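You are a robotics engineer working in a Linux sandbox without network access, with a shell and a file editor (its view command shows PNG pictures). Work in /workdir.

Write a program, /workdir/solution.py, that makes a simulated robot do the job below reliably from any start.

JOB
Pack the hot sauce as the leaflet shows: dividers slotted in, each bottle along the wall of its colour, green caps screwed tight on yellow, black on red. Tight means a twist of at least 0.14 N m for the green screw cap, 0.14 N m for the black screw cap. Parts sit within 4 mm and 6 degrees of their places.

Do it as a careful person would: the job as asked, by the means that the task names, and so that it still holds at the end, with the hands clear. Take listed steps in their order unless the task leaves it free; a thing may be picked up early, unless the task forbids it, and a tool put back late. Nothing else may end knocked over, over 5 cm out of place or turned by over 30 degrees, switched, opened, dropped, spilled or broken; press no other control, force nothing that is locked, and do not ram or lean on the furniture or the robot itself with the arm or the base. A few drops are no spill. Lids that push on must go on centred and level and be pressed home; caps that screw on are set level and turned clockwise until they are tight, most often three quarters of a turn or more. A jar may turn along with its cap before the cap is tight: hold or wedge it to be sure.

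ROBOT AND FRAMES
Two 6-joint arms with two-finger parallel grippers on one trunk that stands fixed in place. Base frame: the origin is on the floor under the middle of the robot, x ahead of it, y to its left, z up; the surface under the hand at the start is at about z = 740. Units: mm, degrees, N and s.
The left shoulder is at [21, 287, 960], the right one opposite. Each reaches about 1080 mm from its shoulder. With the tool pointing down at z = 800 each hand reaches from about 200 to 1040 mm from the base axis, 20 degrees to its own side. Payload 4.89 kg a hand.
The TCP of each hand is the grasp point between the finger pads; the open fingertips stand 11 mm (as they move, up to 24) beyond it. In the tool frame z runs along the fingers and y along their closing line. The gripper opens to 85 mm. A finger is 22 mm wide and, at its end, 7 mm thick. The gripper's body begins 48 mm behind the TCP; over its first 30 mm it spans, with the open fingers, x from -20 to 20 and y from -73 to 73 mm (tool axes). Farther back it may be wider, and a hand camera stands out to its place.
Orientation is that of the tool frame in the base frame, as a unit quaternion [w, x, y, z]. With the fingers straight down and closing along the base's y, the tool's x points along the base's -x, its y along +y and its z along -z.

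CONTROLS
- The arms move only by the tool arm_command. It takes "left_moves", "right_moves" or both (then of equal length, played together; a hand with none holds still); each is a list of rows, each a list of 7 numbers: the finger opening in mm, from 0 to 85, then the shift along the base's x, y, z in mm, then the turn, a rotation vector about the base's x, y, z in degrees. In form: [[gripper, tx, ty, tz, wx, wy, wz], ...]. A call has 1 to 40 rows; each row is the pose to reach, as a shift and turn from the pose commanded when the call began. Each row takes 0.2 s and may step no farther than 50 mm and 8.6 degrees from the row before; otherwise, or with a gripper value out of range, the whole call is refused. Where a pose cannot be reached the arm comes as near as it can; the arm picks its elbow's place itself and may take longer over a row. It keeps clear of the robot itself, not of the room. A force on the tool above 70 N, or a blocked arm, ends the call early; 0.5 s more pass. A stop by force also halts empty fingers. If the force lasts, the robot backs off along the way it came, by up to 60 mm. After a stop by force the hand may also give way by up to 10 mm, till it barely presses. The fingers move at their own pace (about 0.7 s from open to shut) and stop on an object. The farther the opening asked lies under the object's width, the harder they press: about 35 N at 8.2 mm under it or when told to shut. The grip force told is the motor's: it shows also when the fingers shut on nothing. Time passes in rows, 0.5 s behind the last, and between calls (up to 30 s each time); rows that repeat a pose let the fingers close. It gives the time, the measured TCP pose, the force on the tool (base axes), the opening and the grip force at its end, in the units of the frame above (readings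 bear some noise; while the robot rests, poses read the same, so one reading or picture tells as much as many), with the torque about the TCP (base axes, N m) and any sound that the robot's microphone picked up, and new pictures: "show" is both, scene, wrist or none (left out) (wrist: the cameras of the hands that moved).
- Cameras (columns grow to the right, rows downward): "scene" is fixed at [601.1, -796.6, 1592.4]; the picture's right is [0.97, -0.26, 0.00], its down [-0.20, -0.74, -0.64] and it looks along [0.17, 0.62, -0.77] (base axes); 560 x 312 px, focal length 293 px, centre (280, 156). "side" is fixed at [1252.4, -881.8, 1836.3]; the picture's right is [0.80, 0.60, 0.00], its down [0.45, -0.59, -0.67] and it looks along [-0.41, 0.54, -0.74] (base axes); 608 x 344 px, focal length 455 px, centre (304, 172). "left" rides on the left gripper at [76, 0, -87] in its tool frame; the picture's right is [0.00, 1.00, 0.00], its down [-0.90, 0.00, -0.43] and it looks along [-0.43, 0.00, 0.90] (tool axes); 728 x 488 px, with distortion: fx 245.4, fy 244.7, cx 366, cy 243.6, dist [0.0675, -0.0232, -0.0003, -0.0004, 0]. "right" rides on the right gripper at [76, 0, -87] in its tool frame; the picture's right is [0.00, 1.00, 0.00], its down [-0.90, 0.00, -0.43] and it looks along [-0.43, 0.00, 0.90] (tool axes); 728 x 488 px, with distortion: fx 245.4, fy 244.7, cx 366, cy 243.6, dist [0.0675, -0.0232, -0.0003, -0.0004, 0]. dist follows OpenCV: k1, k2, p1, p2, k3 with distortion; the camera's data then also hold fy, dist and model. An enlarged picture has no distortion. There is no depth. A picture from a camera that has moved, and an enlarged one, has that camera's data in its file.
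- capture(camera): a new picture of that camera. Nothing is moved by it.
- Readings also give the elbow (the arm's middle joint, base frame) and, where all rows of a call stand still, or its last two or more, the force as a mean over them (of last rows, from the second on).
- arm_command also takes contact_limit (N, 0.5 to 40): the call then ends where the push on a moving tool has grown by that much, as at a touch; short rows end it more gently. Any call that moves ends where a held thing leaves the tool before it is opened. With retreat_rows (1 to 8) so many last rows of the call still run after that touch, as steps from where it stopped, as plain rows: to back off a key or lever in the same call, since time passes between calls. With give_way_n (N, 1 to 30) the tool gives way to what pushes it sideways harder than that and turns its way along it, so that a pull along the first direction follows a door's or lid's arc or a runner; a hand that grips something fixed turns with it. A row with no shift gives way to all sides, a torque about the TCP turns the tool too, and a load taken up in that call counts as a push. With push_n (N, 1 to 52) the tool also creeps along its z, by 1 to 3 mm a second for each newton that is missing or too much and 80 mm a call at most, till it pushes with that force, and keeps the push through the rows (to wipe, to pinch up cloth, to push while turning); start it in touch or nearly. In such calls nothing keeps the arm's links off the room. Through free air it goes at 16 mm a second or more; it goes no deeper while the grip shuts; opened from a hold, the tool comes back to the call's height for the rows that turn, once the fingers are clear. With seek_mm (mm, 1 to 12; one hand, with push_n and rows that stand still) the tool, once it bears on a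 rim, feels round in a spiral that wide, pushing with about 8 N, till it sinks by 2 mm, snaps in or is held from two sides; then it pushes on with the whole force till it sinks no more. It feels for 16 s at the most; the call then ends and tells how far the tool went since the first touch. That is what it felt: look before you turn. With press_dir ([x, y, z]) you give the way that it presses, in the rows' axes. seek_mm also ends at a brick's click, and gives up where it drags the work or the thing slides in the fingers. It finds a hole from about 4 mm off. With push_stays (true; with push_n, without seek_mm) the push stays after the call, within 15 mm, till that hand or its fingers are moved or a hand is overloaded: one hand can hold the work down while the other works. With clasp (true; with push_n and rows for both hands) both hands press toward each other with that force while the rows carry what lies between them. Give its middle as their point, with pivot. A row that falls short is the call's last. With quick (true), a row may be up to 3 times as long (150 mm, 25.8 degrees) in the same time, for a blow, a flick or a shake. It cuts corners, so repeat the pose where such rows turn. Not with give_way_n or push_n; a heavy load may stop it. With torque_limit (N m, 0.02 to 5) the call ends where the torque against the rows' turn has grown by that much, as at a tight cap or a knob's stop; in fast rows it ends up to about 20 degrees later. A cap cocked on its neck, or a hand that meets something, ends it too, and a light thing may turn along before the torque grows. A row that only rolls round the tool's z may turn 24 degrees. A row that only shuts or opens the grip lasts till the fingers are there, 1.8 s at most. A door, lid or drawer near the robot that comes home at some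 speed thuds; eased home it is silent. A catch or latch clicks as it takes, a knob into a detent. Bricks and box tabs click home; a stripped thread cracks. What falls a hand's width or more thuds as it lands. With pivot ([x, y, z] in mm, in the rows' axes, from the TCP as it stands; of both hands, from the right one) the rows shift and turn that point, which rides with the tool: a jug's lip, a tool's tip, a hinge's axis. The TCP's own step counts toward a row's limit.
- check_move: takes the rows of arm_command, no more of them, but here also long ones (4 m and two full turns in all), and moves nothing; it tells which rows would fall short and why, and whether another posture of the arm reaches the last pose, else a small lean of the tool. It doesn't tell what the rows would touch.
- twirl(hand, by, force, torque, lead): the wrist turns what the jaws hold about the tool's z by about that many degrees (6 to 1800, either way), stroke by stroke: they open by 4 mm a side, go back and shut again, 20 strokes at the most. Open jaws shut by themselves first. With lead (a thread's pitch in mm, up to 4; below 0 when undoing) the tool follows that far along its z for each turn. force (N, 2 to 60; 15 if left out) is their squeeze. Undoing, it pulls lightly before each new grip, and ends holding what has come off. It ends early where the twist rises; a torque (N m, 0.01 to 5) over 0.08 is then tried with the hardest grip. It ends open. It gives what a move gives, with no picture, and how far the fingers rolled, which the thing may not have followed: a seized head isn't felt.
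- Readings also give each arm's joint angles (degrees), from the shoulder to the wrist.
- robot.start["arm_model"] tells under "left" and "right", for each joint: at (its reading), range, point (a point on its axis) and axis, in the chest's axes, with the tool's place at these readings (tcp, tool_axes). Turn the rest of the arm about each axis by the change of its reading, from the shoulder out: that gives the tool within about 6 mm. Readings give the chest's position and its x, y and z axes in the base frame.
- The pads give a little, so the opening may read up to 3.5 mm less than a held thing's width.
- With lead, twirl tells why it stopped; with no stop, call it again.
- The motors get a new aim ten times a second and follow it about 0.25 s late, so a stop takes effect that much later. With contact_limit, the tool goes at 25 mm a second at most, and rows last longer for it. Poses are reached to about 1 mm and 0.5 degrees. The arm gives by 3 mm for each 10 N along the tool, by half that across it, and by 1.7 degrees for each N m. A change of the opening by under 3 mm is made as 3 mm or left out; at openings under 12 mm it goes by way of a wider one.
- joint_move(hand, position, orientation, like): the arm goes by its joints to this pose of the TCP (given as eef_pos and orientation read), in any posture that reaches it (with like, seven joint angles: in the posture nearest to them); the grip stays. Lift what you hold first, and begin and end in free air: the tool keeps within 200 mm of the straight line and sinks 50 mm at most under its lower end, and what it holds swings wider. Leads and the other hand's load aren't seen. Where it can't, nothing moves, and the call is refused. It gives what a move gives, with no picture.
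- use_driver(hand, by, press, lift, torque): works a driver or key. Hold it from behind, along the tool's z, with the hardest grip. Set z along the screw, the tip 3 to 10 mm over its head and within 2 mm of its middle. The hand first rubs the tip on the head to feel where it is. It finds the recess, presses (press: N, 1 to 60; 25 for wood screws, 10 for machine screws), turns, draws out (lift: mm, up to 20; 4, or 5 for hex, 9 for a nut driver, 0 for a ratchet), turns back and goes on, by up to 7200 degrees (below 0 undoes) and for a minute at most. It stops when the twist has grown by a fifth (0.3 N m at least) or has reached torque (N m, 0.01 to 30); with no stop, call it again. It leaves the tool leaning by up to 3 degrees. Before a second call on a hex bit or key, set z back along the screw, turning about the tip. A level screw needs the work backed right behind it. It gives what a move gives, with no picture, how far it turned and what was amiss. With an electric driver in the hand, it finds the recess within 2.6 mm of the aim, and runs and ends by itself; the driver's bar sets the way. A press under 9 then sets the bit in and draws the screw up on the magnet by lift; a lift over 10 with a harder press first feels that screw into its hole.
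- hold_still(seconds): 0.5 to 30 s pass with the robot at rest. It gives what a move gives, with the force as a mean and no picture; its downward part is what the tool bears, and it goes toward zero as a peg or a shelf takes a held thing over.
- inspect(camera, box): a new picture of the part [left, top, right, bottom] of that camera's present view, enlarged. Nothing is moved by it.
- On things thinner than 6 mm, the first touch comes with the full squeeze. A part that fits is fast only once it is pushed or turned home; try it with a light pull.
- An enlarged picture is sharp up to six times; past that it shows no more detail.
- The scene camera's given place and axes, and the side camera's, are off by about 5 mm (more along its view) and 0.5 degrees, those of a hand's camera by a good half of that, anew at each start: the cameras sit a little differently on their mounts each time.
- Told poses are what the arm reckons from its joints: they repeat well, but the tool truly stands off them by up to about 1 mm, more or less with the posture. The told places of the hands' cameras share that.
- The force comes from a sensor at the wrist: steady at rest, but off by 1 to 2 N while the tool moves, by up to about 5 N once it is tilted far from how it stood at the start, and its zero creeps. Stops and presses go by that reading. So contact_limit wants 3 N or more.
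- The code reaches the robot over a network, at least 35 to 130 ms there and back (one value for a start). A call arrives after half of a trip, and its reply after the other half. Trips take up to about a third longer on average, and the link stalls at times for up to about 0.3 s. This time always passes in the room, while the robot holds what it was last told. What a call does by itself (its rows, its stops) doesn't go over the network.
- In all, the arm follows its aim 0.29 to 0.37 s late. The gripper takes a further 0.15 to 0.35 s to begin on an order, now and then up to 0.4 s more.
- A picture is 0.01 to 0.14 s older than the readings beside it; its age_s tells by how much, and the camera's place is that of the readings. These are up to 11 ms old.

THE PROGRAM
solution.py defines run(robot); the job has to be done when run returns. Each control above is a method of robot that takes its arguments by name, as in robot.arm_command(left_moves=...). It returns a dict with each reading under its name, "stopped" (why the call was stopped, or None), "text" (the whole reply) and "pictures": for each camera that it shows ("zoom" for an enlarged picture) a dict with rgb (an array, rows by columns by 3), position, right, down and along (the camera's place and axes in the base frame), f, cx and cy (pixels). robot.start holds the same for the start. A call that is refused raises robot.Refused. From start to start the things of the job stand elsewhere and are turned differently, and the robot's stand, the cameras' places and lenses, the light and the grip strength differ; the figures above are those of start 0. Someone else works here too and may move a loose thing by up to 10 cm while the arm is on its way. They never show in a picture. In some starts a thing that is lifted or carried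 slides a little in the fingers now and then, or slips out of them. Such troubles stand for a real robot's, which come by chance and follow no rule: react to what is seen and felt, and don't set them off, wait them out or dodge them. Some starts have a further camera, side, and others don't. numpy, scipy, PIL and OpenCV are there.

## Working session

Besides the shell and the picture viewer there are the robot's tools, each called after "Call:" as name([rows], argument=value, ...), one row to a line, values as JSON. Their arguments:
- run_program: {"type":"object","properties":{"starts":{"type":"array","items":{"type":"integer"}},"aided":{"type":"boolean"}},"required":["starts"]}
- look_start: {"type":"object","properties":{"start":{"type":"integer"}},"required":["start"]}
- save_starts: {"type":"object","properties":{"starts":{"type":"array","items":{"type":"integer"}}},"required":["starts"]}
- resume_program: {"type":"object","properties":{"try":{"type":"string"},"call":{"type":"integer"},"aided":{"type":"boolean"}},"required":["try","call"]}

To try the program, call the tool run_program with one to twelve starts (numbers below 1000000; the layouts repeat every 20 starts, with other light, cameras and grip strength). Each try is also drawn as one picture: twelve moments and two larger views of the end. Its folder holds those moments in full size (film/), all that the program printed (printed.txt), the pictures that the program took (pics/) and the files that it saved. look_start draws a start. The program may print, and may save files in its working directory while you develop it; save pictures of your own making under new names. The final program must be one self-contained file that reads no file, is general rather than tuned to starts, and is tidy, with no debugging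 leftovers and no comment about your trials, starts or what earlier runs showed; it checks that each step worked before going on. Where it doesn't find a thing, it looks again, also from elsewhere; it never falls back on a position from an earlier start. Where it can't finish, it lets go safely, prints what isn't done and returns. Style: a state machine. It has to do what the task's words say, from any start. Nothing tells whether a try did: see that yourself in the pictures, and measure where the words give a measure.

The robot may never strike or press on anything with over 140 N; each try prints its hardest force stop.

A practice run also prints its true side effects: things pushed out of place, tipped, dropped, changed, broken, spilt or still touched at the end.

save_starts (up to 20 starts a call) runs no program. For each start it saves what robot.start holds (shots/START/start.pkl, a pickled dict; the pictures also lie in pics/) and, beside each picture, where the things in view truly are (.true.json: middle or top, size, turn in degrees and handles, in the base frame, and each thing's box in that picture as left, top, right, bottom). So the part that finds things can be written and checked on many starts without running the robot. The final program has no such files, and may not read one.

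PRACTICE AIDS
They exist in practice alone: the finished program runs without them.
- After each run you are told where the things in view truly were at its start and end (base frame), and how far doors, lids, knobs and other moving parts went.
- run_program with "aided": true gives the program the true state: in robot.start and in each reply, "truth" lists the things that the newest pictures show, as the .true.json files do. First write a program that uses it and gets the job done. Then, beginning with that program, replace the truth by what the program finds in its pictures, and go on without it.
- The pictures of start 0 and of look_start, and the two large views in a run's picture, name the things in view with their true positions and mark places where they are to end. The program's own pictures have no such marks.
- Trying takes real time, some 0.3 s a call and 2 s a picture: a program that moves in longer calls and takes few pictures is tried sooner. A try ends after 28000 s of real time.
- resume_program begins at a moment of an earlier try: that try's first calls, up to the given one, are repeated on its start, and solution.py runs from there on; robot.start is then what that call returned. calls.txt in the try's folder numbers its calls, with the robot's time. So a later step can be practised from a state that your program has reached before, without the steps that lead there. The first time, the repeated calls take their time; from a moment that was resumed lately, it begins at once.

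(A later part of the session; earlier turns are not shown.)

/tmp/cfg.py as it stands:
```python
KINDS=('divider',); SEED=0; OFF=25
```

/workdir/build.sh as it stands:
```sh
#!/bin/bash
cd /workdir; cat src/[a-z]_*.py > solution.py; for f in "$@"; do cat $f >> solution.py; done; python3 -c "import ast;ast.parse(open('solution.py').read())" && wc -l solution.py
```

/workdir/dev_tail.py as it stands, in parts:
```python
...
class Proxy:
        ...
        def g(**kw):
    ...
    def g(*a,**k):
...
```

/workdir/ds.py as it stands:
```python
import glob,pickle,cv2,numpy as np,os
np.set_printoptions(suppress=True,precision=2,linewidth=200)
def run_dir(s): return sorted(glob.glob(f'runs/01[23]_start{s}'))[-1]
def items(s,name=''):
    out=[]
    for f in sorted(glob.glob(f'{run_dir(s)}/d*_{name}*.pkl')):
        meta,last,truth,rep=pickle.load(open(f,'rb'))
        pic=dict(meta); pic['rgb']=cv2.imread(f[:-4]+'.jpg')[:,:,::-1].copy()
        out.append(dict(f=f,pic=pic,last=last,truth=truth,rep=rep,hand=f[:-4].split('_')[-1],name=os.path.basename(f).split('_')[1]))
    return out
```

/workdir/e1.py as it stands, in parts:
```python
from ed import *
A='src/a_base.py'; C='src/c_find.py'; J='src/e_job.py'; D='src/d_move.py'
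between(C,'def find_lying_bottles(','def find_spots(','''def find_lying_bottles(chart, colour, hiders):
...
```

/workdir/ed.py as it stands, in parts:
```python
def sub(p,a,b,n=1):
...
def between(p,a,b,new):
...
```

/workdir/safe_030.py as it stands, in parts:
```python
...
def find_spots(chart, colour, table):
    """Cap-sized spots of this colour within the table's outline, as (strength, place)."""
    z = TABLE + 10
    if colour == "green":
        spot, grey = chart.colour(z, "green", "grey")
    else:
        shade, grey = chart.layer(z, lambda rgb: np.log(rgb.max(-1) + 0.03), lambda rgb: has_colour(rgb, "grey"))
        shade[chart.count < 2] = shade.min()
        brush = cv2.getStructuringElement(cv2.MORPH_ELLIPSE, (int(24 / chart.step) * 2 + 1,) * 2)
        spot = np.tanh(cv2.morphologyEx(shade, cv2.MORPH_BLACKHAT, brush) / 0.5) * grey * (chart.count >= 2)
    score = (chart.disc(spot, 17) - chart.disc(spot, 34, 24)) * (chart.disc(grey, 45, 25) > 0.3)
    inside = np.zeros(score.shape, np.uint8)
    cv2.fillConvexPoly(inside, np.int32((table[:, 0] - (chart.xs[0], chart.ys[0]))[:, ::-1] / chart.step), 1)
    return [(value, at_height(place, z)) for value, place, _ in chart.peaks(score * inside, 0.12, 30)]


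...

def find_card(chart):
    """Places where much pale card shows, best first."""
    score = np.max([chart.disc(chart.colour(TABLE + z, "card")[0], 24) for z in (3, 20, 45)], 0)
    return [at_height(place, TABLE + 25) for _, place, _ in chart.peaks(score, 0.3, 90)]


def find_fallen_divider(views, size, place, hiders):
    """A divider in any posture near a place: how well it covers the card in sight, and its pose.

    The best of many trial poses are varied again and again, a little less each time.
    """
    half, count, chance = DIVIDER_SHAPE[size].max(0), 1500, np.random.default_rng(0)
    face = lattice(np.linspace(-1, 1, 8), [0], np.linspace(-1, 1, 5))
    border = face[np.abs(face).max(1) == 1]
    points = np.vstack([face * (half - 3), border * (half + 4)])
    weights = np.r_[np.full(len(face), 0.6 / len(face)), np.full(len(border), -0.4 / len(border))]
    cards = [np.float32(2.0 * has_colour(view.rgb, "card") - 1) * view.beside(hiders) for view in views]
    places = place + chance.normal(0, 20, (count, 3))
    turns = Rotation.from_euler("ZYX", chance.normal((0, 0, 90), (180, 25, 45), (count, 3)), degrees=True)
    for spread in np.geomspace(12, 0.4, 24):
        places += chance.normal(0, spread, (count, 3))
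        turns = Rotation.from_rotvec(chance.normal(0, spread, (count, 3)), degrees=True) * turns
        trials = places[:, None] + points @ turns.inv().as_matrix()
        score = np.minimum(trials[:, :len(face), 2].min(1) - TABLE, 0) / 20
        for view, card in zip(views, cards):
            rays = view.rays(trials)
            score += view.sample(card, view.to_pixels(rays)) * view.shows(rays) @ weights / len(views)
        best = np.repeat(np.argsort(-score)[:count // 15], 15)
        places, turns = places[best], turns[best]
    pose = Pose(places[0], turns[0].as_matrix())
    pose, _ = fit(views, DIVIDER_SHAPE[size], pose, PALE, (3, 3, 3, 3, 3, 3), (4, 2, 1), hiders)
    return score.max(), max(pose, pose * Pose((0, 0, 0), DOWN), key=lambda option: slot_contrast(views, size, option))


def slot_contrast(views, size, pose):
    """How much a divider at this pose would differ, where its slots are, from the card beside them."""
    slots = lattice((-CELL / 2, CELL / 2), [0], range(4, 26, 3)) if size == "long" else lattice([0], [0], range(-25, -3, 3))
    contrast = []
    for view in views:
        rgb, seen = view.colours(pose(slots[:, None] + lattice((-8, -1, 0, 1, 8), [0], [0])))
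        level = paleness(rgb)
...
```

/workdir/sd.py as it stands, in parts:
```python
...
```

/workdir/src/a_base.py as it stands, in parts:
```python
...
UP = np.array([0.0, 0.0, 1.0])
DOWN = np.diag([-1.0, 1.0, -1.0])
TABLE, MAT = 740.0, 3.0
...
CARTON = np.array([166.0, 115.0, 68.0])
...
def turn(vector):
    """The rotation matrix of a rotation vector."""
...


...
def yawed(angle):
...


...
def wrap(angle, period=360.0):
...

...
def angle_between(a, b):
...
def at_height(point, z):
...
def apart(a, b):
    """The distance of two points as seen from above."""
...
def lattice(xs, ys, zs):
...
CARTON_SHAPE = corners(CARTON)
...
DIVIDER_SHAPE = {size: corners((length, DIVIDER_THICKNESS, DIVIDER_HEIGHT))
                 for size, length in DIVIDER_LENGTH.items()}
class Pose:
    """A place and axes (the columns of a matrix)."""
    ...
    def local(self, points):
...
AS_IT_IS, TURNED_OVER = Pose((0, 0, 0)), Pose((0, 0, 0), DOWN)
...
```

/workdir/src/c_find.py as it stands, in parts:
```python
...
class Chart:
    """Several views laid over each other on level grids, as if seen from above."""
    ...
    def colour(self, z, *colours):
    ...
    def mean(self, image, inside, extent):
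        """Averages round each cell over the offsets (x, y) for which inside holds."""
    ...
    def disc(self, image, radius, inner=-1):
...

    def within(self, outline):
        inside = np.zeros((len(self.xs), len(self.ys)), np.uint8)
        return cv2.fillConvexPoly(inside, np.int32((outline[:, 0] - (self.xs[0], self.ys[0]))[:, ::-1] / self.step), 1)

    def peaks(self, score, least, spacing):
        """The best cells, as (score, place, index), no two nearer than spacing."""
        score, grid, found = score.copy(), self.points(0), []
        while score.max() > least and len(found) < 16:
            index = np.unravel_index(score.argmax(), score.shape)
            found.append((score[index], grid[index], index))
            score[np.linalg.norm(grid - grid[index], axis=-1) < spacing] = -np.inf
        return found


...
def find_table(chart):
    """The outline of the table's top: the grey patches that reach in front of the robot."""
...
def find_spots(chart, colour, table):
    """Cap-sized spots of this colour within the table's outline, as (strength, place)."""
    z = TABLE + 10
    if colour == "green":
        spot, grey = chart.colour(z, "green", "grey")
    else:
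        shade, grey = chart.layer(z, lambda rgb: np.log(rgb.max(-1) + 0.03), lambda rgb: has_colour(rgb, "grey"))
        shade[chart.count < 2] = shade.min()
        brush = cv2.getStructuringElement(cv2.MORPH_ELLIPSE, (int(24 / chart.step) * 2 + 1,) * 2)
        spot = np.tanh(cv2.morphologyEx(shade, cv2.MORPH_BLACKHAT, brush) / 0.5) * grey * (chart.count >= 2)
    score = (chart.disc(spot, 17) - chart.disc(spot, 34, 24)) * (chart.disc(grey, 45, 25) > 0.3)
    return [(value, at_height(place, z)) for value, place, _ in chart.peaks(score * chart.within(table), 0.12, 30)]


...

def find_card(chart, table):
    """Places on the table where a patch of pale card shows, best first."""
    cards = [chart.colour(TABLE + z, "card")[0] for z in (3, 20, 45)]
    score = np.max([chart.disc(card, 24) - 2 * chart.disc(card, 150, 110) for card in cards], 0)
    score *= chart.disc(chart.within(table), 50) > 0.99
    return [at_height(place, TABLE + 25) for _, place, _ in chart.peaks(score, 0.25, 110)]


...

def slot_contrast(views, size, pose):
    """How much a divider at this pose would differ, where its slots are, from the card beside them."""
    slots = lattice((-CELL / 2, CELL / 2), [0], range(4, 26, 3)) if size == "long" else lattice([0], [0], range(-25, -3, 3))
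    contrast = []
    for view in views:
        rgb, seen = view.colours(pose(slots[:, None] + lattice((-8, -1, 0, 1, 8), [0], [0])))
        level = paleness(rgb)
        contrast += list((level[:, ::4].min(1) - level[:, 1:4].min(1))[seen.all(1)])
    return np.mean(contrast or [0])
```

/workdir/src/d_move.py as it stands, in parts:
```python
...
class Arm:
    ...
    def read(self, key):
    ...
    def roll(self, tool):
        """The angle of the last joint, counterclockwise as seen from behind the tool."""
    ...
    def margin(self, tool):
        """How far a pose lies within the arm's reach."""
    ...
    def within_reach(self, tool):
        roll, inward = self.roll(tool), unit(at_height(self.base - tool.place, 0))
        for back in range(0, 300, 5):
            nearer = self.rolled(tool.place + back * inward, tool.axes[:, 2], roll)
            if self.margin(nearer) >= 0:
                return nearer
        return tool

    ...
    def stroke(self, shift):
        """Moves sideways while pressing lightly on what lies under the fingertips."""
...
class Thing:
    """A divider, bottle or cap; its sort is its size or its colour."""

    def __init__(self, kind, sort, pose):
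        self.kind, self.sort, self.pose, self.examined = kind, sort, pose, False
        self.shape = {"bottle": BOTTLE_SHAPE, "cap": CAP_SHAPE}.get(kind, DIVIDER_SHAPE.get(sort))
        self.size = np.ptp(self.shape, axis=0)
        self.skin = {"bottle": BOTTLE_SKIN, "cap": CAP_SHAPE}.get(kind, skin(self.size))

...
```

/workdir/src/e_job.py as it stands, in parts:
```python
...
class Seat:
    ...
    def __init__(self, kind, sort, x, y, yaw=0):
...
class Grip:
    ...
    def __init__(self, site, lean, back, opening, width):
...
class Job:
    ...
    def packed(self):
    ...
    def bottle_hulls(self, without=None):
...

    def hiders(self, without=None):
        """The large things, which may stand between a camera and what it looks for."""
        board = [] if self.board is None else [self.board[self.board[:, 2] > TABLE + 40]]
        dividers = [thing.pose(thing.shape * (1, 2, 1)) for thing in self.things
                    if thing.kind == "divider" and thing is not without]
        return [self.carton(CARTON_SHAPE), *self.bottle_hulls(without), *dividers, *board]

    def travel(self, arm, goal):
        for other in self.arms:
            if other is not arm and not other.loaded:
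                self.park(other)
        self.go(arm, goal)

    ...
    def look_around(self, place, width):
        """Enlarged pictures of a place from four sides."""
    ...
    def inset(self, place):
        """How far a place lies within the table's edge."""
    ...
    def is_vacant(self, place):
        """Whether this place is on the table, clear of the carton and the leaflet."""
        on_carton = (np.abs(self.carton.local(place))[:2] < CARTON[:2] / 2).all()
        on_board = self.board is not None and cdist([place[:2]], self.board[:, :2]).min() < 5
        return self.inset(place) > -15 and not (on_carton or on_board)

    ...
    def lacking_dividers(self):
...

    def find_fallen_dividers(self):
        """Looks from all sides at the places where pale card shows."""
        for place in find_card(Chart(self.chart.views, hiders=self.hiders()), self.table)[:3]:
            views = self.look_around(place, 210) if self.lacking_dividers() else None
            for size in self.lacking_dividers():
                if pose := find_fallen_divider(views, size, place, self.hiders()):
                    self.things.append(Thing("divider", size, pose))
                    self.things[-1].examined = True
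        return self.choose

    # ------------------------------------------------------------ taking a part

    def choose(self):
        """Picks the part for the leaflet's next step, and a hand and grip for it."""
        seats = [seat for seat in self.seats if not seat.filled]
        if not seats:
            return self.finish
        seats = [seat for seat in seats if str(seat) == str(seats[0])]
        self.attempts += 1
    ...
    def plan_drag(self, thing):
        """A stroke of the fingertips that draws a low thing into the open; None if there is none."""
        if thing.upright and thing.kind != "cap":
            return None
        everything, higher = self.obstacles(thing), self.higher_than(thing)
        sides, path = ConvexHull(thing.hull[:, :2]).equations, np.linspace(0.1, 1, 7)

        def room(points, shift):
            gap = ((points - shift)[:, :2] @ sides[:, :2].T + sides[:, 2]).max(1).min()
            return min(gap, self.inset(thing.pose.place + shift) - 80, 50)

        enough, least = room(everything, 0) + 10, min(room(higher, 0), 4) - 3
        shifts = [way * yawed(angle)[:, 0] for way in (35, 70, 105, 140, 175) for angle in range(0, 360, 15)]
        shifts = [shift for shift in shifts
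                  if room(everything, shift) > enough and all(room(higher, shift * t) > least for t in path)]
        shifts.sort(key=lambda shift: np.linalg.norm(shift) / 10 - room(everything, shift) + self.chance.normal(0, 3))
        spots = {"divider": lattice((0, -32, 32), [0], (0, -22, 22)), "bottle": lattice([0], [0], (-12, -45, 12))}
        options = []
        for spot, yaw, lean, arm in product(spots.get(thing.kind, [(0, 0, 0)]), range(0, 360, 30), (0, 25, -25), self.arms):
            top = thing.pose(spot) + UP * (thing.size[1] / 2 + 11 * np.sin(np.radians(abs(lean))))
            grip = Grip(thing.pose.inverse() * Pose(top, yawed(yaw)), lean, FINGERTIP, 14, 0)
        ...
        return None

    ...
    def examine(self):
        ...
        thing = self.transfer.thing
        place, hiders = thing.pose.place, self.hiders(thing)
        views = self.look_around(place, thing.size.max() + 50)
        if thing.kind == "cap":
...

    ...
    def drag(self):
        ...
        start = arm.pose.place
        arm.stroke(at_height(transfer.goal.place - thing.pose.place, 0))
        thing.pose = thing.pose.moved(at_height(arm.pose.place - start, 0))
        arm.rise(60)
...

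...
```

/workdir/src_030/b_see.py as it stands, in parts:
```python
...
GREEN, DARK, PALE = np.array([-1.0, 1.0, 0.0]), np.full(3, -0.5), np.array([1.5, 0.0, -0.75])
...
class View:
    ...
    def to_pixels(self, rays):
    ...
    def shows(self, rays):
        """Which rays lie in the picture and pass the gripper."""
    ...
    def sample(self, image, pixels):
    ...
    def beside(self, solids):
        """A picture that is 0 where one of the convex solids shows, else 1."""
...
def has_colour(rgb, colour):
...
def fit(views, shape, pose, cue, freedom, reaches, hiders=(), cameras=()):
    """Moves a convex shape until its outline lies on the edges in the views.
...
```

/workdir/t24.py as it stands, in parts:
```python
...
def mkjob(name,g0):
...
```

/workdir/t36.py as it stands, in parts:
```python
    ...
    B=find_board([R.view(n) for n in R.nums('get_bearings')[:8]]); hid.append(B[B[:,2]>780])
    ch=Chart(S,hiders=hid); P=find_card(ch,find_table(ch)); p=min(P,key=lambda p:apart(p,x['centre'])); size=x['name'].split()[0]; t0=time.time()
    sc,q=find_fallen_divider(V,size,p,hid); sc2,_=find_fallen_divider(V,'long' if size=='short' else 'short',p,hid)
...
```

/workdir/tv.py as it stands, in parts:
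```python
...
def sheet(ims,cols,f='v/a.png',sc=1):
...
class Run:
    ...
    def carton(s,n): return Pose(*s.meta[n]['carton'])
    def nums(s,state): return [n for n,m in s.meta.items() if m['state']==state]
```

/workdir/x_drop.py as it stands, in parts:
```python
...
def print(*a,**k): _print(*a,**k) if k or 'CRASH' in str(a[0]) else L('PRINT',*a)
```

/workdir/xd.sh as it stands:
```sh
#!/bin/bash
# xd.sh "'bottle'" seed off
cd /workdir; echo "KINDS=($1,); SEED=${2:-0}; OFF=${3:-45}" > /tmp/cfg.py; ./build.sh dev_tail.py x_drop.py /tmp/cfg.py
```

View /workdir/v/a.png

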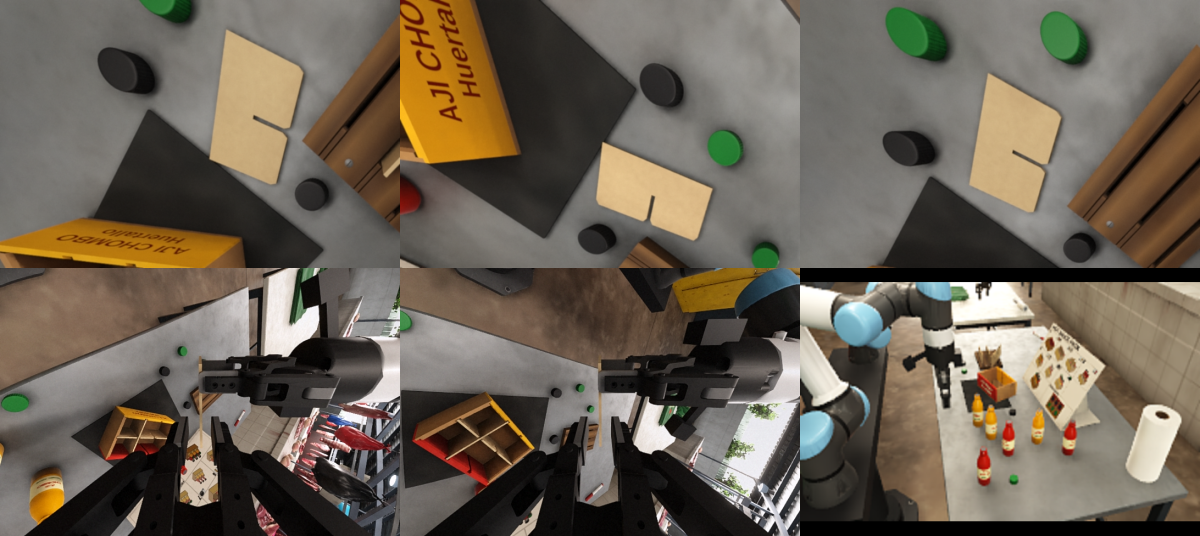

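```bash
cd /workdir && sed -n '/DROP/,$p' runs/031_start14/log.txt | grep -v 'carton \[' | head -32 | cut -c1-150; python3 - <<'E'
from tv import *
ims=[cv2.imread(f'shots/{s}/pics/'+[f for f in os.listdir(f'shots/{s}/pics') if f.endswith('scene.png')][0]) for s in range(20)]
sheet([cv2.resize(i,(320,178),interpolation=cv2.INTER_AREA) for i in ims],4)
E
```

```text
DROP long divider at [740. 267. 908.] -> [([750.0, 303.0, 790.0], 0)]
[56 t111 p21 cpu16] recover dev drop
PRINT Trouble: dev drop
[57 t112 p21 cpu16] survey 
[75 t136 p29 cpu22] find_dividers 
   pic 78 left [783. 355. 950.]
   pic 80 left [673. 305. 950.]
   pic 82 left [723. 355. 950.]
[82 t155 p32 cpu22] find_fallen_dividers 
   pic 84 left [786. 825. 936.]
   pic 86 left [545. 910. 935.]
   pic 88 left [545. 584. 936.]
   pic 90 left [785. 669. 935.]
[90 t171 p36 cpu28] recover there is no clear way for the hand
PRINT Trouble: there is no clear way for the hand
[91 t177 p36 cpu28] survey 
[108 t200 p44 cpu33] find_dividers 
   pic 111 left [783. 355. 950.]
   pic 113 left [673. 305. 950.]
   pic 115 left [723. 355. 950.]
[115 t218 p47 cpu34] find_fallen_dividers 
   pic 117 left [785. 825. 935.]
   pic 119 left [545. 910. 935.]
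   pic 121 left [546. 584. 935.]
   pic 123 left [786. 670. 935.]
[123 t234 p51 cpu40] recover there is no clear way for the hand
PRINT Trouble: there is no clear way for the hand
[124 t240 p51 cpu40] survey 
[141 t263 p59 cpu45] find_dividers 
   pic 144 left [783. 355. 950.]
   pic 146 left [673. 305. 950.]
   pic 148 left [723. 355. 950.]
```

View /workdir/v/a.png

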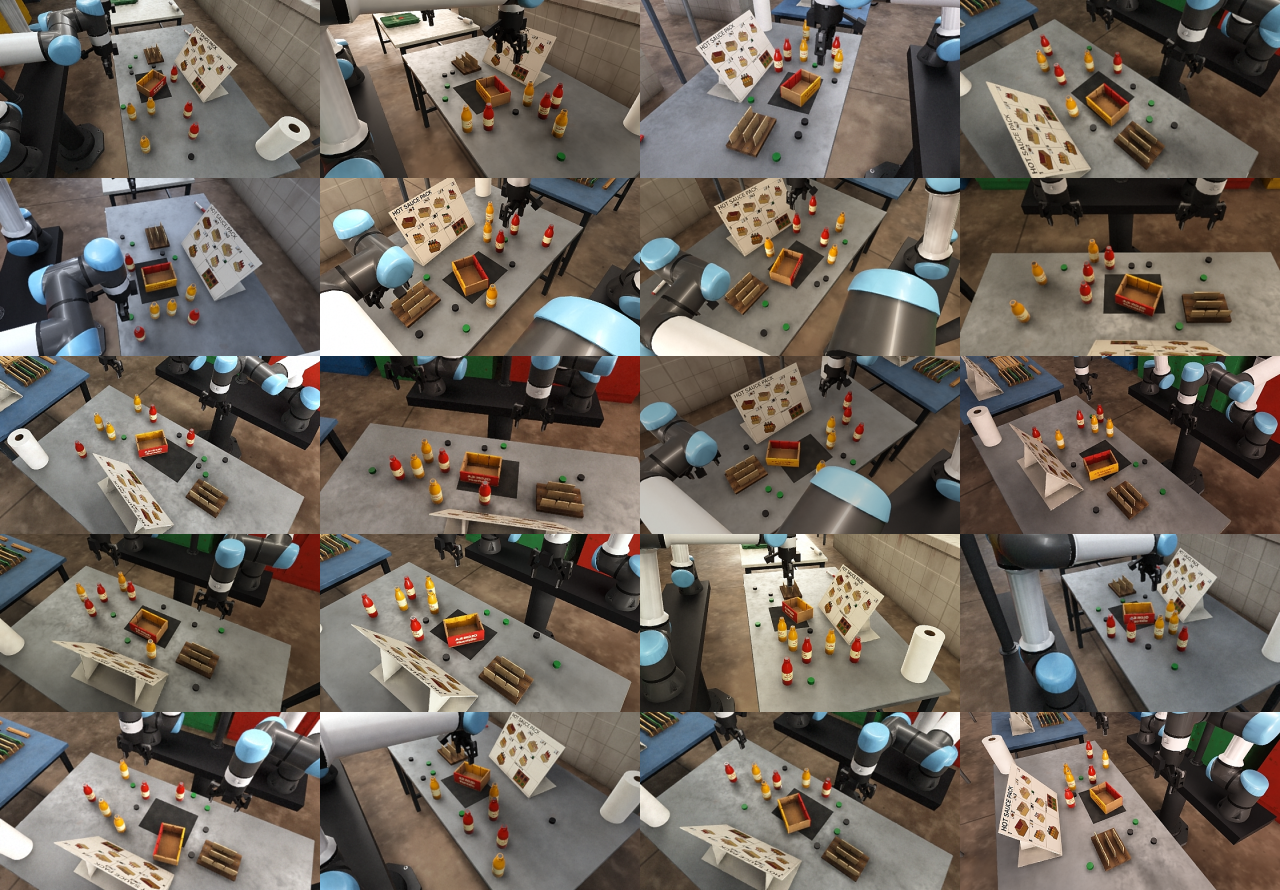

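```bash
cd /workdir && cat t24.py | head -30; cat t34.py | head -30
```

```text
from tv import *
exec(src('d_move.py','e_job.py'))
import pickle
def mkjob(name,g0):
    R=Run(name); s=int(name.split('start')[1])%20
    class Rb: start=pickle.load(open(f'shots/{s}/start.pkl','rb'))
    j=Job(Rb); ns=R.nums('survey'); g=[n for n in ns if n>=g0][:8]; V=[R.view(n) for n in g]; j.carton=R.carton(g[0])
    T=[t for n in g for t in R.meta[n]['truth']]
    for se in j.seats: se.filled=any(se.kind in t['name'] and np.linalg.norm(j.carton(se.local.place)-t['centre'])<8 for t in T)
    j.board=find_board([R.view(n) for n in R.nums('get_bearings')[:8]]); j.take_stock(V); return j
if __name__=='__main__':
  for name,g0 in (('021_start5',173),('021_start8',177),('022_start13',179),('022_start17',249),('022_start18',220)):
    j=mkjob(name,g0); th=[t for t in j.things if not t.upright]; j.things=[t for t in j.things if t.kind=='cap' or str(t)!=str(th[0])]+th
    t0=time.time()
    try: j.choose(); t=j.transfer; print(name,len(th),t.thing.pose.place.round(),t.arm.name,t.grip.lean,'bank %.2f'%t.pick.axes[2,1],'gap %.0f'%Clearance(t.arm,j.obstacles(t.thing),60)(t.pick),t.goal.place.round(),round(t.goal.tilt),'%.1fs'%(time.time()-t0))
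    except Trouble as e: print(name,len(th),e,'%.1fs'%(time.time()-t0))
from t24 import *
for name,g0 in (('021_start8',177),('027_start29',243),('027_start38',280),('027_start25',330)):
    t0=time.time(); j=mkjob(name,g0); t1=time.time(); R=Run(name); T={tuple(t['centre']):t for n in [n for n in R.nums('survey') if n>=g0][:8] for t in R.meta[n]['truth'] if 'bottle' in t['name'] and t['tilt']>20}.values()
    th=[t for t in j.things if not t.upright]
    print(name[2:],len(T),[ '%.0f/%.0f'%(apart(t.pose.place,(q:=tnear(T,'bottle',t.pose.place))['centre']),wrap(heading(t.pose.axes[:,2])-q['yaw']-90,180)) for t in th],end=' ')
    if not th: print(); continue
    j.things=[t for t in j.things if t.kind=='cap' or str(t)!=str(th[0])]+th
    try: j.choose(); t=j.transfer; print(t.thing,t.arm.name,t.grip.lean,'h%.0f'%t.grip.hold.inverse()(UP*13)[2],'bank %.2f'%t.pick.axes[2,1],'gap %.0f'%Clearance(t.arm,j.obstacles(t.thing),t.grip.opening)(t.pick),(t.goal.place-t.thing.pose.place).round(),round(t.goal.tilt),'%.0f+%.0fs'%(t1-t0,time.time()-t1))
    except Trouble as e: print(e,'%.1fs'%(time.time()-t1))
```

```bash
cd /workdir && cat > t37.py <<'E'
from t24 import *
j=mkjob('031_start14',58); print(j.table[:,0].min(0),j.table[:,0].max(0))
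P=find_card(Chart(j.chart.views,hiders=j.hiders()),j.table); print([tuple(p[:2].astype(int).tolist()) for p in P])
arm=j.arms[0]; R=Run('031_start14'); arm.aim=R.tool(90); place=P[1]
tool=Pose(place + 170 * (UP + yawed(45)[:, 0]), yawed(wrap(45 + 90, 180)) @ DOWN) * Pose((-60, 0, 0)); g=arm.within_reach(tool)
print(g.place,arm.margin(arm.aim),arm.margin(g),arm.roll(arm.aim),arm.roll(g))
E
python3 t37.py
```

```text
[ 410. -640.] [1127.5  747.5]
[(622, 747), (1127, 747), (840, 747), (735, 307), (955, 747), (695, 410)]
[1290.13  825.28  935.  ] 120.29720728553195 -395.87911868773426 15.909659412379732 -69.17354220031638
```

```bash
cd /workdir && python3 - <<'E'
from ed import *
C='src/c_find.py'; J='src/e_job.py'
between(C,'def find_card(','def slot_contrast','''def find_card(chart):
    """Places where a patch of pale card shows, best first."""
    cards = [chart.colour(TABLE + z, "card")[0] for z in (3, 20, 45)]
    score = np.max([chart.disc(card, 24) - 2 * chart.disc(card, 150, 110) for card in cards], 0)
    return [at_height(place, TABLE + 25) for _, place, _ in chart.peaks(score, 0.25, 130)]


def find_fallen_divider(views, size, place, hiders):
    """The pose of a divider in any posture near a place; None if there is none.

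    Trial poses start where the views agree on card. The best are varied again and again, a little less each time.
    """
    half, count, chance = DIVIDER_SHAPE[size].max(0), 1500, np.random.default_rng(0)
    face = lattice(np.linspace(-1, 1, 8), [0], np.linspace(-1, 1, 5))
    border = face[np.abs(face).max(1) == 1]
    points = np.vstack([face * (half - 3), border * (half + 4)])
    weights = np.r_[np.full(len(face), 0.6 / len(face)), np.full(len(border), -0.4 / len(border))]
    cards = [np.float32(2.0 * has_colour(view.rgb, "card") - 1) * view.beside(hiders) for view in views]

    def cardness(points):
        rays = [view.rays(points) for view in views]
        return np.mean([view.sample(card, view.to_pixels(ray)) * view.shows(ray)
                        for view, card, ray in zip(views, cards, rays)], 0)

    places = at_height(place, TABLE) + chance.uniform((-120, -120, 0), (120, 120, 80), (20 * count, 3))
    places = places[np.argsort(-cardness(places[:, None])[:, 0])[:count // 5]].repeat(5, 0)
    turns = Rotation.from_euler("ZYX", chance.normal((0, 0, 90), (180, 20, 55), (count, 3)), degrees=True)
    for spread in np.geomspace(12, 0.4, 24):
        places += chance.normal(0, spread, (count, 3))
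        turns = Rotation.from_rotvec(chance.normal(0, spread, (count, 3)), degrees=True) * turns
        trials = places[:, None] + points @ turns.inv().as_matrix()
        score = cardness(trials) @ weights + np.minimum(trials[:, :len(face), 2].min(1) - TABLE, 0) / 20
        best = np.argsort(-score)[:count // 15].repeat(15)
        places, turns = places[best], turns[best]
    pose = Pose(places[0], turns[0].as_matrix())
    pose, _ = fit(views, DIVIDER_SHAPE[size], pose, PALE, (3, 3, 3, 3, 3, 3), (4, 2, 1), hiders)
    belief, pose = max(((slot_contrast(views, size, option) + 0.2 * option.axes[2, 2], option)
                        for option in (pose, pose * TURNED_OVER)), key=itemgetter(0))
    return pose if score.max() > 0.4 and belief > 0.15 else None


''')
between(C,'    def within(self, outline):','    def peaks','')
sub(C,'''    return [(value, at_height(place, z)) for value, place, _ in chart.peaks(score * chart.within(table), 0.12, 30)]''','''    inside = np.zeros(score.shape, np.uint8)
    cv2.fillConvexPoly(inside, np.int32((table[:, 0] - (chart.xs[0], chart.ys[0]))[:, ::-1] / chart.step), 1)
    return [(value, at_height(place, z)) for value, place, _ in chart.peaks(score * inside, 0.12, 30)]''')
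between(J,'    def find_fallen_dividers','    # ------------------------------------------------------------ taking','''    def find_fallen_dividers(self):
        """Looks from all sides where pale card shows near the rack or the carton, then at these two."""
        homes = [at_height(home.place, TABLE + 25) for home in (self.rack, self.carton) if home]
        places = [place for place in find_card(Chart(self.chart.views, hiders=self.hiders()))
                  if min(apart(place, home) for home in homes) < 330 and self.inset(place) > 40]
        for place in places[:2] + homes:
            views = self.look_around(place, 240) if self.lacking_dividers() else None
            for size in self.lacking_dividers():
                if pose := find_fallen_divider(views, size, place, self.hiders(place)):
                    self.things.append(Thing("divider", size, pose, examined=True))
        return self.choose

''')
between(J,'    def hiders(self','    def travel','''    def hiders(self, place=None, without=None):
        """The large things, which may stand between a camera and what it looks for at a place."""
        solids = self.bottle_hulls(without)
        solids += [thing.pose(thing.shape * (1, 2, 1)) for thing in self.things + self.packed()
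                   if thing.kind == "divider" and thing is not without]
        if self.board is not None:
            solids.append(self.board[self.board[:, 2] > TABLE + 40])
        if place is None or not self.over_carton(place):
            solids.append(self.carton(CARTON_SHAPE))
        return solids

    def over_carton(self, place):
        return (np.abs(self.carton.local(place))[:2] < CARTON[:2] / 2).all()

''')
sub(J,'''        on_carton = (np.abs(self.carton.local(place))[:2] < CARTON[:2] / 2).all()
''','')
sub(J,'not (on_carton or on_board)','not (self.over_carton(place) or on_board)')
sub(J,'place, hiders = thing.pose.place, self.hiders(thing)','place, hiders = thing.pose.place, self.hiders(thing.pose.place, thing)')
sub(J,'''        shifts = [shift for shift in shifts
                  if room(everything, shift) > enough and all(room(higher, shift * t) > least for t in path)]''','''        shifts = [shift for shift in shifts if all(angle_between(shift, tried) > 50 for tried in thing.drags)
                  and room(everything, shift) > enough and all(room(higher, shift * t) > least for t in path)]''')
sub(J,'''        arm.stroke(at_height(transfer.goal.place - thing.pose.place, 0))
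''','''        thing.drags.append(transfer.goal.place - thing.pose.place)
        arm.stroke(thing.drags[-1])
''')
sub('src/d_move.py','''    def __init__(self, kind, sort, pose):
        self.kind, self.sort, self.pose, self.examined = kind, sort, pose, False
''','''    def __init__(self, kind, sort, pose, examined=False):
        self.kind, self.sort, self.pose, self.examined, self.drags = kind, sort, pose, examined, []
''')
sub('src/d_move.py','for back in range(0, 300, 5):','for back in range(0, 600, 5):')
sub('t36.py','ch=Chart(S,hiders=hid); P=find_card(ch,find_table(ch));','P=find_card(Chart(S,hiders=hid));')
s=open('t36.py').read(); i=s.index("    sc,q=")
open('t36.py','w').write(s[:i]+'''    p=p+np.append(np.random.default_rng(1).uniform(-50,50,2),0)
    hid+=[ (q:=None) or Pose(t['centre'],yawed(t['yaw'])@turn((90,0,0)))(DIVIDER_SHAPE[t['name'].split()[0]]) for t in T if 'divider' in t['name'] and t['tilt']>80 and apart(t['centre'],x['centre'])>9]
    q=find_fallen_divider(V,size,p,hid); q2=find_fallen_divider(V,'long' if size=='short' else 'short',p,hid)
    print(R.d[-7:],size,'other',q2 is not None,*(['NONE'] if q is None else [(q.place-x['centre']).round(1),'tilt %.0f/%d'%(q.tilt,x['tilt']),'yaw %.1f'%wrap(q.yaw-x['yaw'],180)]),'%.1fs'%(time.time()-t0))
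''')
E
python3 t36.py
```

```text
_start0 long other True [ 0.5  0.6 -0.3] tilt 90/90 yaw 0.4 2.2s
_start0 short other False [ 0.4  0.8 -0.4] tilt 89/89 yaw -0.2 2.2s
start13 long other True [ 0.1 -0.4 -0.5] tilt 111/111 yaw 0.4 2.1s
start13 short other False [ 0.5 -0.3 -1.3] tilt 88/88 yaw -0.4 2.1s
start13 short other True [ 0.2 -0.4 -0.8] tilt 88/89 yaw 0.3 2.2s
start14 long other True [-0.9 -0.2 -0.1] tilt 91/90 yaw -0.1 2.3s
start14 short other True [-0.7 -0.5 -0.1] tilt 89/90 yaw -0.1 2.4s
start19 long other True [ 0.6  0.2 -1. ] tilt 18/18 yaw 0.3 2.4s
_start3 short other False [-0.2  0.6 -0. ] tilt 91/91 yaw 0.1 2.6s
_start3 long other True [0.4 0.1 0.2] tilt 92/90 yaw -0.3 2.4s
_start7 long other True [-0.1 -0.6 -0.4] tilt 90/90 yaw 0.1 2.6s
_start7 short other False [-1.5 -0.6  6.8] tilt 72/86 yaw 0.3 2.4s
```

```bash
cd /workdir && ./xd.sh "'divider'" 0 25
```

```text
1805 solution.py
```

Call:
run_program(starts=[14,24,8,13], aided=true)

```text
start 14: the program ran to its end; ended at 408 s after 225 calls; force stops 0; side effects: none; picture: runs/032_start14/film.png
truly, at the start (base frame, mm): sauce carton middle [697.0, 62.0, 777.0], turned 110.0 degrees; long divider middle [757.0, 350.0, 776.0], turned -90.0 degrees; short divider middle [715.0, 350.0, 776.0], turned -90.0 degrees; short divider middle [673.0, 350.0, 776.0], turned -90.0 degrees; yellow sauce bottle middle [774.0, -309.0, 810.0], turned -12.0 degrees; yellow sauce bottle middle [603.0, -247.0, 810.0], turned 34.0 degrees; yellow sauce bottle middle [565.0, -162.0, 810.0], turned -34.0 degrees; red sauce bottle middle [534.0, -453.0, 810.0], turned -178.0 degrees; red sauce bottle middle [647.0, -345.0, 810.0], turned -55.0 degrees; red sauce bottle middle [870.0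, -391.0, 810.0], turned 20.0 degrees; green screw cap middle [451.0, -2.0, 748.0], turned 142.0 degrees; green screw cap middle [633.0, -476.0, 748.0], turned -21.0 degrees; green screw cap middle [567.0, 257.0, 748.0], turned -1.0 degrees; black screw cap middle [476.0, 459.0, 748.0], turned -147.0 degrees; black screw cap middle [726.0, -127.0, 748.0], turned 72.0 degrees; black screw cap middle [573.0, 342.0, 748.0], turned -155.0 degrees
truly, at the end (base frame, mm): sauce carton middle [696.0, 61.0, 777.0], turned 110.0 degrees; long divider middle [697.0, 62.0, 779.0], turned 110.0 degrees; short divider middle [705.0, 38.0, 779.0], turned -160.0 degrees; short divider middle [688.0, 86.0, 779.0], turned -160.0 degrees; yellow sauce bottle middle [774.0, -309.0, 810.0], turned -12.0 degrees; yellow sauce bottle middle [603.0, -247.0, 810.0], turned 34.0 degrees; yellow sauce bottle middle [565.0, -162.0, 810.0], turned -34.0 degrees; red sauce bottle middle [534.0, -453.0, 810.0], turned -178.0 degrees; red sauce bottle middle [647.0, -345.0, 810.0], turned -55.0 degrees; red sauce bottle middle [870.0, -391.0, 810.0], turned 20.0 degrees; green screw cap middle [451.0, -2.0, 748.0], turned 142.0 degrees; green screw cap middle [633.0, -476.0, 748.0], turned -21.0 degrees; green screw cap middle [567.0, 257.0, 748.0], turned -1.0 degrees; black screw cap middle [476.0, 459.0, 748.0], turned -147.0 degrees; black screw cap middle [726.0, -127.0, 748.0], turned 72.0 degrees; black screw cap middle [573.0, 342.0, 748.0], turned -155.0 degrees

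start 24: the program ran to its end; ended at 702 s after 373 calls; force stops 0; side effects: none; picture: runs/032_start24/film.png
truly, at the start (base frame, mm): sauce carton middle [702.0, 37.0, 777.0], turned 0.0 degrees; long divider middle [807.0, 350.0, 776.0], turned -90.0 degrees; short divider middle [765.0, 350.0, 776.0], turned -90.0 degrees; short divider middle [723.0, 350.0, 776.0], turned -90.0 degrees; yellow sauce bottle middle [832.0, -105.0, 810.0], turned -164.0 degrees; yellow sauce bottle middle [638.0, -151.0, 810.0], turned 108.0 degrees; yellow sauce bottle middle [719.0, -156.0, 810.0], turned -66.0 degrees; red sauce bottle middle [552.0, -238.0, 810.0], turned -76.0 degrees; red sauce bottle middle [563.0, 145.0, 810.0], turned -99.0 degrees; red sauce bottle middle [804.0, -223.0, 810.0], turned -173.0 degrees; green screw cap middle [599.0, 331.0, 748.0], turned 103.0 degrees; green screw cap middle [520.0, -136.0, 748.0], turned -145.0 degrees; green screw cap middle [832.0, 161.0, 748.0], turned -41.0 degrees; black screw cap middle [767.0, 212.0, 748.0], turned 119.0 degrees; black screw cap middle [519.0, 38.0, 748.0], turned 13.0 degrees; black screw cap middle [546.0, 405.0, 748.0], turned -75.0 degrees
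truly, at the end (base frame, mm): sauce carton middle [702.0, 37.0, 777.0], turned 0.0 degrees; long divider middle [808.0, 192.0, 753.0], turned -129.0 degrees; short divider middle [765.0, 350.0, 776.0], turned -90.0 degrees; short divider middle [723.0, 350.0, 776.0], turned -90.0 degrees; yellow sauce bottle middle [832.0, -105.0, 810.0], turned -164.0 degrees; yellow sauce bottle middle [638.0, -151.0, 810.0], turned 108.0 degrees; yellow sauce bottle middle [719.0, -156.0, 810.0], turned -66.0 degrees; red sauce bottle middle [552.0, -238.0, 810.0], turned -76.0 degrees; red sauce bottle middle [563.0, 145.0, 810.0], turned -99.0 degrees; red sauce bottle middle [804.0, -223.0, 810.0], turned -173.0 degrees; green screw cap middle [599.0, 331.0, 748.0], turned 103.0 degrees; green screw cap middle [520.0, -136.0, 748.0], turned -145.0 degrees; green screw cap middle [629.0, 589.0, 748.0], turned 19.0 degrees; black screw cap middle [760.0, 208.0, 748.0], turned 116.0 degrees; black screw cap middle [519.0, 38.0, 748.0], turned 13.0 degrees; black screw cap middle [546.0, 405.0, 748.0], turned -75.0 degrees

start 8: the program ran to its end; ended at 614 s after 318 calls; force stops 0; side effects: none; picture: runs/032_start8/film.png
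truly, at the start (base frame, mm): sauce carton middle [687.0, -175.0, 777.0], turned -40.0 degrees; long divider middle [807.0, 250.0, 776.0], turned -90.0 degrees; short divider middle [765.0, 250.0, 776.0], turned -90.0 degrees; short divider middle [723.0, 250.0, 776.0], turned -90.0 degrees; yellow sauce bottle middle [515.0, -422.0, 810.0], turned -16.0 degrees; yellow sauce bottle middle [778.0, -405.0, 810.0], turned -180.0 degrees; yellow sauce bottle middle [770.0, -511.0, 810.0], turned 27.0 degrees; red sauce bottle middle [522.0, -292.0, 810.0], turned 69.0 degrees; red sauce bottle middle [536.0, -8.0, 810.0], turned 152.0 degrees; red sauce bottle middle [970.0, -451.0, 810.0], turned 152.0 degrees; green screw cap middle [656.0, 175.0, 748.0], turned -107.0 degrees; green screw cap middle [737.0, -347.0, 748.0], turned -79.0 degrees; green screw cap middle [576.0, 117.0, 748.0], turned 127.0 degrees; black screw cap middle [510.0, 215.0, 748.0], turned -125.0 degrees; black screw cap middle [523.0, -91.0, 748.0], turned -5.0 degrees; black screw cap middle [632.0, 116.0, 748.0], turned 93.0 degrees
truly, at the end (base frame, mm): sauce carton middle [687.0, -173.0, 777.0], turned -39.0 degrees; long divider middle [687.0, -172.0, 779.0], turned -39.0 degrees; short divider middle [667.0, -157.0, 779.0], turned 51.0 degrees; short divider middle [707.0, -189.0, 779.0], turned 50.0 degrees; yellow sauce bottle middle [515.0, -422.0, 810.0], turned -16.0 degrees; yellow sauce bottle middle [778.0, -405.0, 810.0], turned -180.0 degrees; yellow sauce bottle middle [770.0, -511.0, 810.0], turned 27.0 degrees; red sauce bottle middle [522.0, -292.0, 810.0], turned 69.0 degrees; red sauce bottle middle [536.0, -8.0, 810.0], turned 152.0 degrees; red sauce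 bottle middle [970.0, -451.0, 810.0], turned 152.0 degrees; green screw cap middle [656.0, 175.0, 748.0], turned -107.0 degrees; green screw cap middle [737.0, -347.0, 748.0], turned -79.0 degrees; green screw cap middle [576.0, 117.0, 748.0], turned 127.0 degrees; black screw cap middle [510.0, 215.0, 748.0], turned -125.0 degrees; black screw cap middle [523.0, -91.0, 748.0], turned -5.0 degrees; black screw cap middle [632.0, 116.0, 748.0], turned 93.0 degrees

start 13: the program ran to its end; ended at 736 s after 361 calls; force stops 0; side effects: none; picture: runs/032_start13/film.png
truly, at the start (base frame, mm): sauce carton middle [696.0, -88.0, 777.0], turned -35.0 degrees; long divider middle [807.0, 200.0, 776.0], turned -90.0 degrees; short divider middle [765.0, 200.0, 776.0], turned -90.0 degrees; short divider middle [723.0, 200.0, 776.0], turned -90.0 degrees; yellow sauce bottle middle [604.0, -408.0, 810.0], turned 105.0 degrees; yellow sauce bottle middle [760.0, -457.0, 810.0], turned -114.0 degrees; yellow sauce bottle middle [676.0, -310.0, 810.0], turned 106.0 degrees; red sauce bottle middle [890.0, -537.0, 810.0], turned -98.0 degrees; red sauce bottle middle [676.0, -492.0, 810.0], turned -82.0 degrees; red sauce bottle middle [842.0, -237.0, 810.0], turned 122.0 degrees; green screw cap middle [507.0, 24.0, 748.0], turned 81.0 degrees; green screw cap middle [515.0, -90.0, 748.0], turned 118.0 degrees; green screw cap middle [576.0, 330.0, 748.0], turned -177.0 degrees; black screw cap middle [843.0, -58.0, 748.0], turned -157.0 degrees; black screw cap middle [751.0, -293.0, 748.0], turned 90.0 degrees; black screw cap middle [488.0, 185.0, 748.0], turned -108.0 degrees
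truly, at the end (base frame, mm): sauce carton middle [696.0, -87.0, 777.0], turned -35.0 degrees; long divider middle [696.0, -87.0, 779.0], turned -35.0 degrees; short divider middle [716.0, 37.0, 744.0], turned -15.0 degrees; short divider middle [716.0, -102.0, 779.0], turned 55.0 degrees; yellow sauce bottle middle [604.0, -408.0, 810.0], turned 105.0 degrees; yellow sauce bottle middle [760.0, -457.0, 810.0], turned -114.0 degrees; yellow sauce bottle middle [676.0, -310.0, 810.0], turned 106.0 degrees; red sauce bottle middle [890.0, -537.0, 810.0], turned -98.0 degrees; red sauce bottle middle [676.0, -492.0, 810.0], turned -82.0 degrees; red sauce bottle middle [842.0, -237.0, 810.0], turned 122.0 degrees; green screw cap middle [507.0, 24.0, 748.0], turned 81.0 degrees; green screw cap middle [515.0, -90.0, 748.0], turned 118.0 degrees; green screw cap middle [576.0, 330.0, 748.0], turned -177.0 degrees; black screw cap middle [843.0, -58.0, 748.0], turned -157.0 degrees; black screw cap middle [751.0, -293.0, 748.0], turned 90.0 degrees; black screw cap middle [488.0, 185.0, 748.0], turned -108.0 degrees
CRASH Traceback (most recent call last):
  File "solution.py", line 1768, in run
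    try: j.run()
         ~~~~~^^
  File "solution.py", line 1064, in run
    state = state()
  File "solution.py", line 1801, in choose
    return _choose(j)
  File "solution.py", line 1720, in g
    r=f(*a,**k)
  File "solution.py", line 1720, in g
    r=f(*a,**k)
  File "solution.py", line 1308, in choose
    raise self.doubt(self.transfer.thing, "is getting no nearer to its place")
                     ^^^^^^^^^^^^^^^^^^^
AttributeError: 'NoneType' object has no attribute 'thing'
```

```bash
cd /workdir && python3 sd.py 032
```

```text
032_start13 
  long at [781 133 908] -> [([804, 191, 790], 1)] 
  short at [720  41 908] -> [([723, 80, 772], 1)] 
  short at [713  42 907] -> [([710, 32, 744], 87)] drag/0 drag/0 #255:no short divider is within reach; drag/0 drag/0 #326:no short divider is within reach; CRASH
032_start14 
  long at [739 267 908] -> [([745, 294, 790], 0)] 
  short at [711 230 908] -> [([714, 289, 790], 1)] 
  short at [674 326 908] -> [([674, 350, 776], 2)] 
  left 12
032_start24 
  long at [755 193 908] -> [([805, 210, 755], 104)] drag/0 set_down/0 drag/0 drag/25 drag/-25 #147:ck cap is not under the fingertips; drag/0 #196: is getting no nearer to its place; drag/0 drag/0 #265:ck cap is not under the fingertips; drag/0 #320:ck cap is not under the fingertips; 
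  left 15
032_start8 
  long at [800 227 908] -> [([808, 250, 776], 1)] #89:he part slipped out of the fingers; 
  short at [721 204 908] -> [([723, 249, 776], 1)] #178:he part slipped out of the fingers; hand_over/0 
  short at [719  57 908] -> [([690, 91, 752], 90)] hand_over/0 
  left 12
```

```bash
cd /workdir && F='plan|stroke|examined|fallen \[|recover'; sed -n '/DROP short divider at \[713/,$p' runs/032_start13/log.txt | grep -E "$F" | cut -c1-140 | head -20; echo; grep -E "$F" runs/032_start24/log.txt | cut -c1-140 | head -24; python3 - <<'E'
from tv import *
R=Run('032_start13'); ns=R.nums('examine'); ims=[R.view(n).raw[:,:,::-1] for n in (ns[0],ns[2],ns[-1])]
R=Run('032_start24'); ns=R.nums('find_fallen_dividers'); ims+=[R.view(n).raw[:,:,::-1] for n in (ns[0],ns[1],ns[-2])]
sheet([cv2.resize(i,(400,268),interpolation=cv2.INTER_AREA) for i in ims],3)
E
```

```text
[182 t353 p59 cpu42] recover dev drop
   fallen [('short divider', array([710.,  32., 744.]), 86, 'err [ 0.4  0.3 -0.4] yaw -0.4 ttilt 87')]
   plan short divider [710.4  32.3 743.6] right lean 0 roll 35 -> drag (array([589.2, 102.3, 743.6]), 86)
   stroke [-121.2   70.     0. ] None [590.2 102.5 764.2] [ 3.1 -2.5  5.5]
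   examined [710.8  34.  743.5] 87 err [-0.2  0.  -0.5] yaw -0.0 ttilt 87
   plan short divider [710.8  34.  743.5] right lean 0 roll 35 -> drag (array([745.8,  34. , 743.5]), 87)
   stroke [35.  0.  0.] None [745.9  34.3 770.1] [-4.4 -1.2  7.3]
   examined [711.1  34.2 743.3] 86 err [ 0.1  0.2 -0.7] yaw 0.2 ttilt 87
[255 t511 p84 cpu62] recover no short divider is within reach
   fallen [('short divider', array([711.,  34., 743.]), 86, 'err [-0.1  0.1 -0.5] yaw 0.3 ttilt 87')]
   plan short divider [710.9  34.1 743.5] right lean 0 roll 35 -> drag (array([589.6, 104.1, 743.5]), 86)
   stroke [-121.2   70.     0. ] None [591.6 103.4 764.1] [ 2.8 -4.3  7.8]
   examined [711.   36.3 743.4] 87 err [ 0.   0.3 -0.6] yaw -0.1 ttilt 87
   plan short divider [711.   36.3 743.4] right lean 0 roll 35 -> drag (array([781. ,  36.3, 743.4]), 87)
   stroke [70.1 -0.1  0. ] None [780.5  37.1 769.6] [-4.1  0.1  5.7]
   examined [715.3  36.7 743.1] 87 err [-0.7 -0.3 -0.9] yaw 0.0 ttilt 87
[326 t668 p109 cpu81] recover no short divider is within reach
   fallen [('short divider', array([716.,  37., 743.]), 86, 'err [-0.5 -0.2 -1. ] yaw 0.0 ttilt 87')]

   plan long divider [807.3 350.2 776. ] left lean 0 roll 85 -> insert [0. 0. 2.]
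[56 t115 p21 cpu21] recover dev drop
   fallen [('long divider', array([805., 210., 754.]), 104, 'err [ 0.1  0.  -0.6] yaw -0.3 ttilt 104')]
   plan long divider [805.1 210.  754.4] left lean 0 roll 6 -> drag (array([787.6, 179.7, 754.4]), 104)
   stroke [-17.4 -29.8   0. ] None [787.9 180.4 782.1] [0.6 0.4 3.1]
   examined [798.4 198.5 754.2] 101 err [0.4 0.5 0.2] yaw -0.2 ttilt 101
   plan green cap [832.5 160.5 748.5] left lean 0 roll -21 -> set_down (array([630. , 590. , 748.5]), 0)
   plan long divider [798.4 198.5 754.2] left lean 0 roll -23 -> drag (array([828.7, 181. , 754.2]), 101)
   stroke [ 30.5 -17.    0. ] None [828.5 180.8 774.2] [-0.2 -0.2 -0.9]
   examined [800.8 197.  753.9] 101 err [ 0.8 -0.  -0.1] yaw -0.3 ttilt 101
   plan black cap [758.5 214.  748.5] left lean 25 roll 120 -> drag (array([657.1, 186.8, 748.5]), 0)
   examined [757.2 207.3 748.5] 0 err [0.2 0.3 0.5] yaw 53.0 ttilt 0
   plan black cap [757.2 207.3 748.5] left lean -25 roll -26 -> drag (array([652.2, 207.3, 748.5]), 0)
[147 t289 p53 cpu45] recover the black cap is not under the fingertips
   fallen [('long divider', array([801., 197., 754.]), 101, 'err [ 0.7 -0.1 -0.5] yaw -0.4 ttilt 101')]
   plan long divider [800.7 196.9 753.5] left lean 0 roll 7 -> drag (array([831. , 179.4, 753.5]), 101)
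   stroke [ 30.3 -17.1   0. ] None [831.3 179.5 775.4] [ 0.3  0.3 -0.1]
   examined [805.6 194.2 753. ] 101 err [0.6 0.2 0. ] yaw -0.2 ttilt 101
[196 t374 p73 cpu56] recover the long divider is getting no nearer to its place
   fallen [('long divider', array([805., 194., 753.]), 101, 'err [ 0.4  0.1 -0.2] yaw -0.2 ttilt 101')]
   plan long divider [805.4 194.1 752.8] left lean 0 roll 7 -> drag (array([830.2, 169.3, 752.8]), 101)
   stroke [ 24.7 -24.3   0. ] None [830.3 169.  773.7] [-0.9 -0.9 -0.1]
   examined [808.2 192.  752.1] 104 err [ 0.2  0.  -0.9] yaw 0.4 ttilt 104
   plan black cap [757.  207.5 748.5] left lean 0 roll -24 -> drag (array([621.8, 243.7, 748.5]), 0)
```

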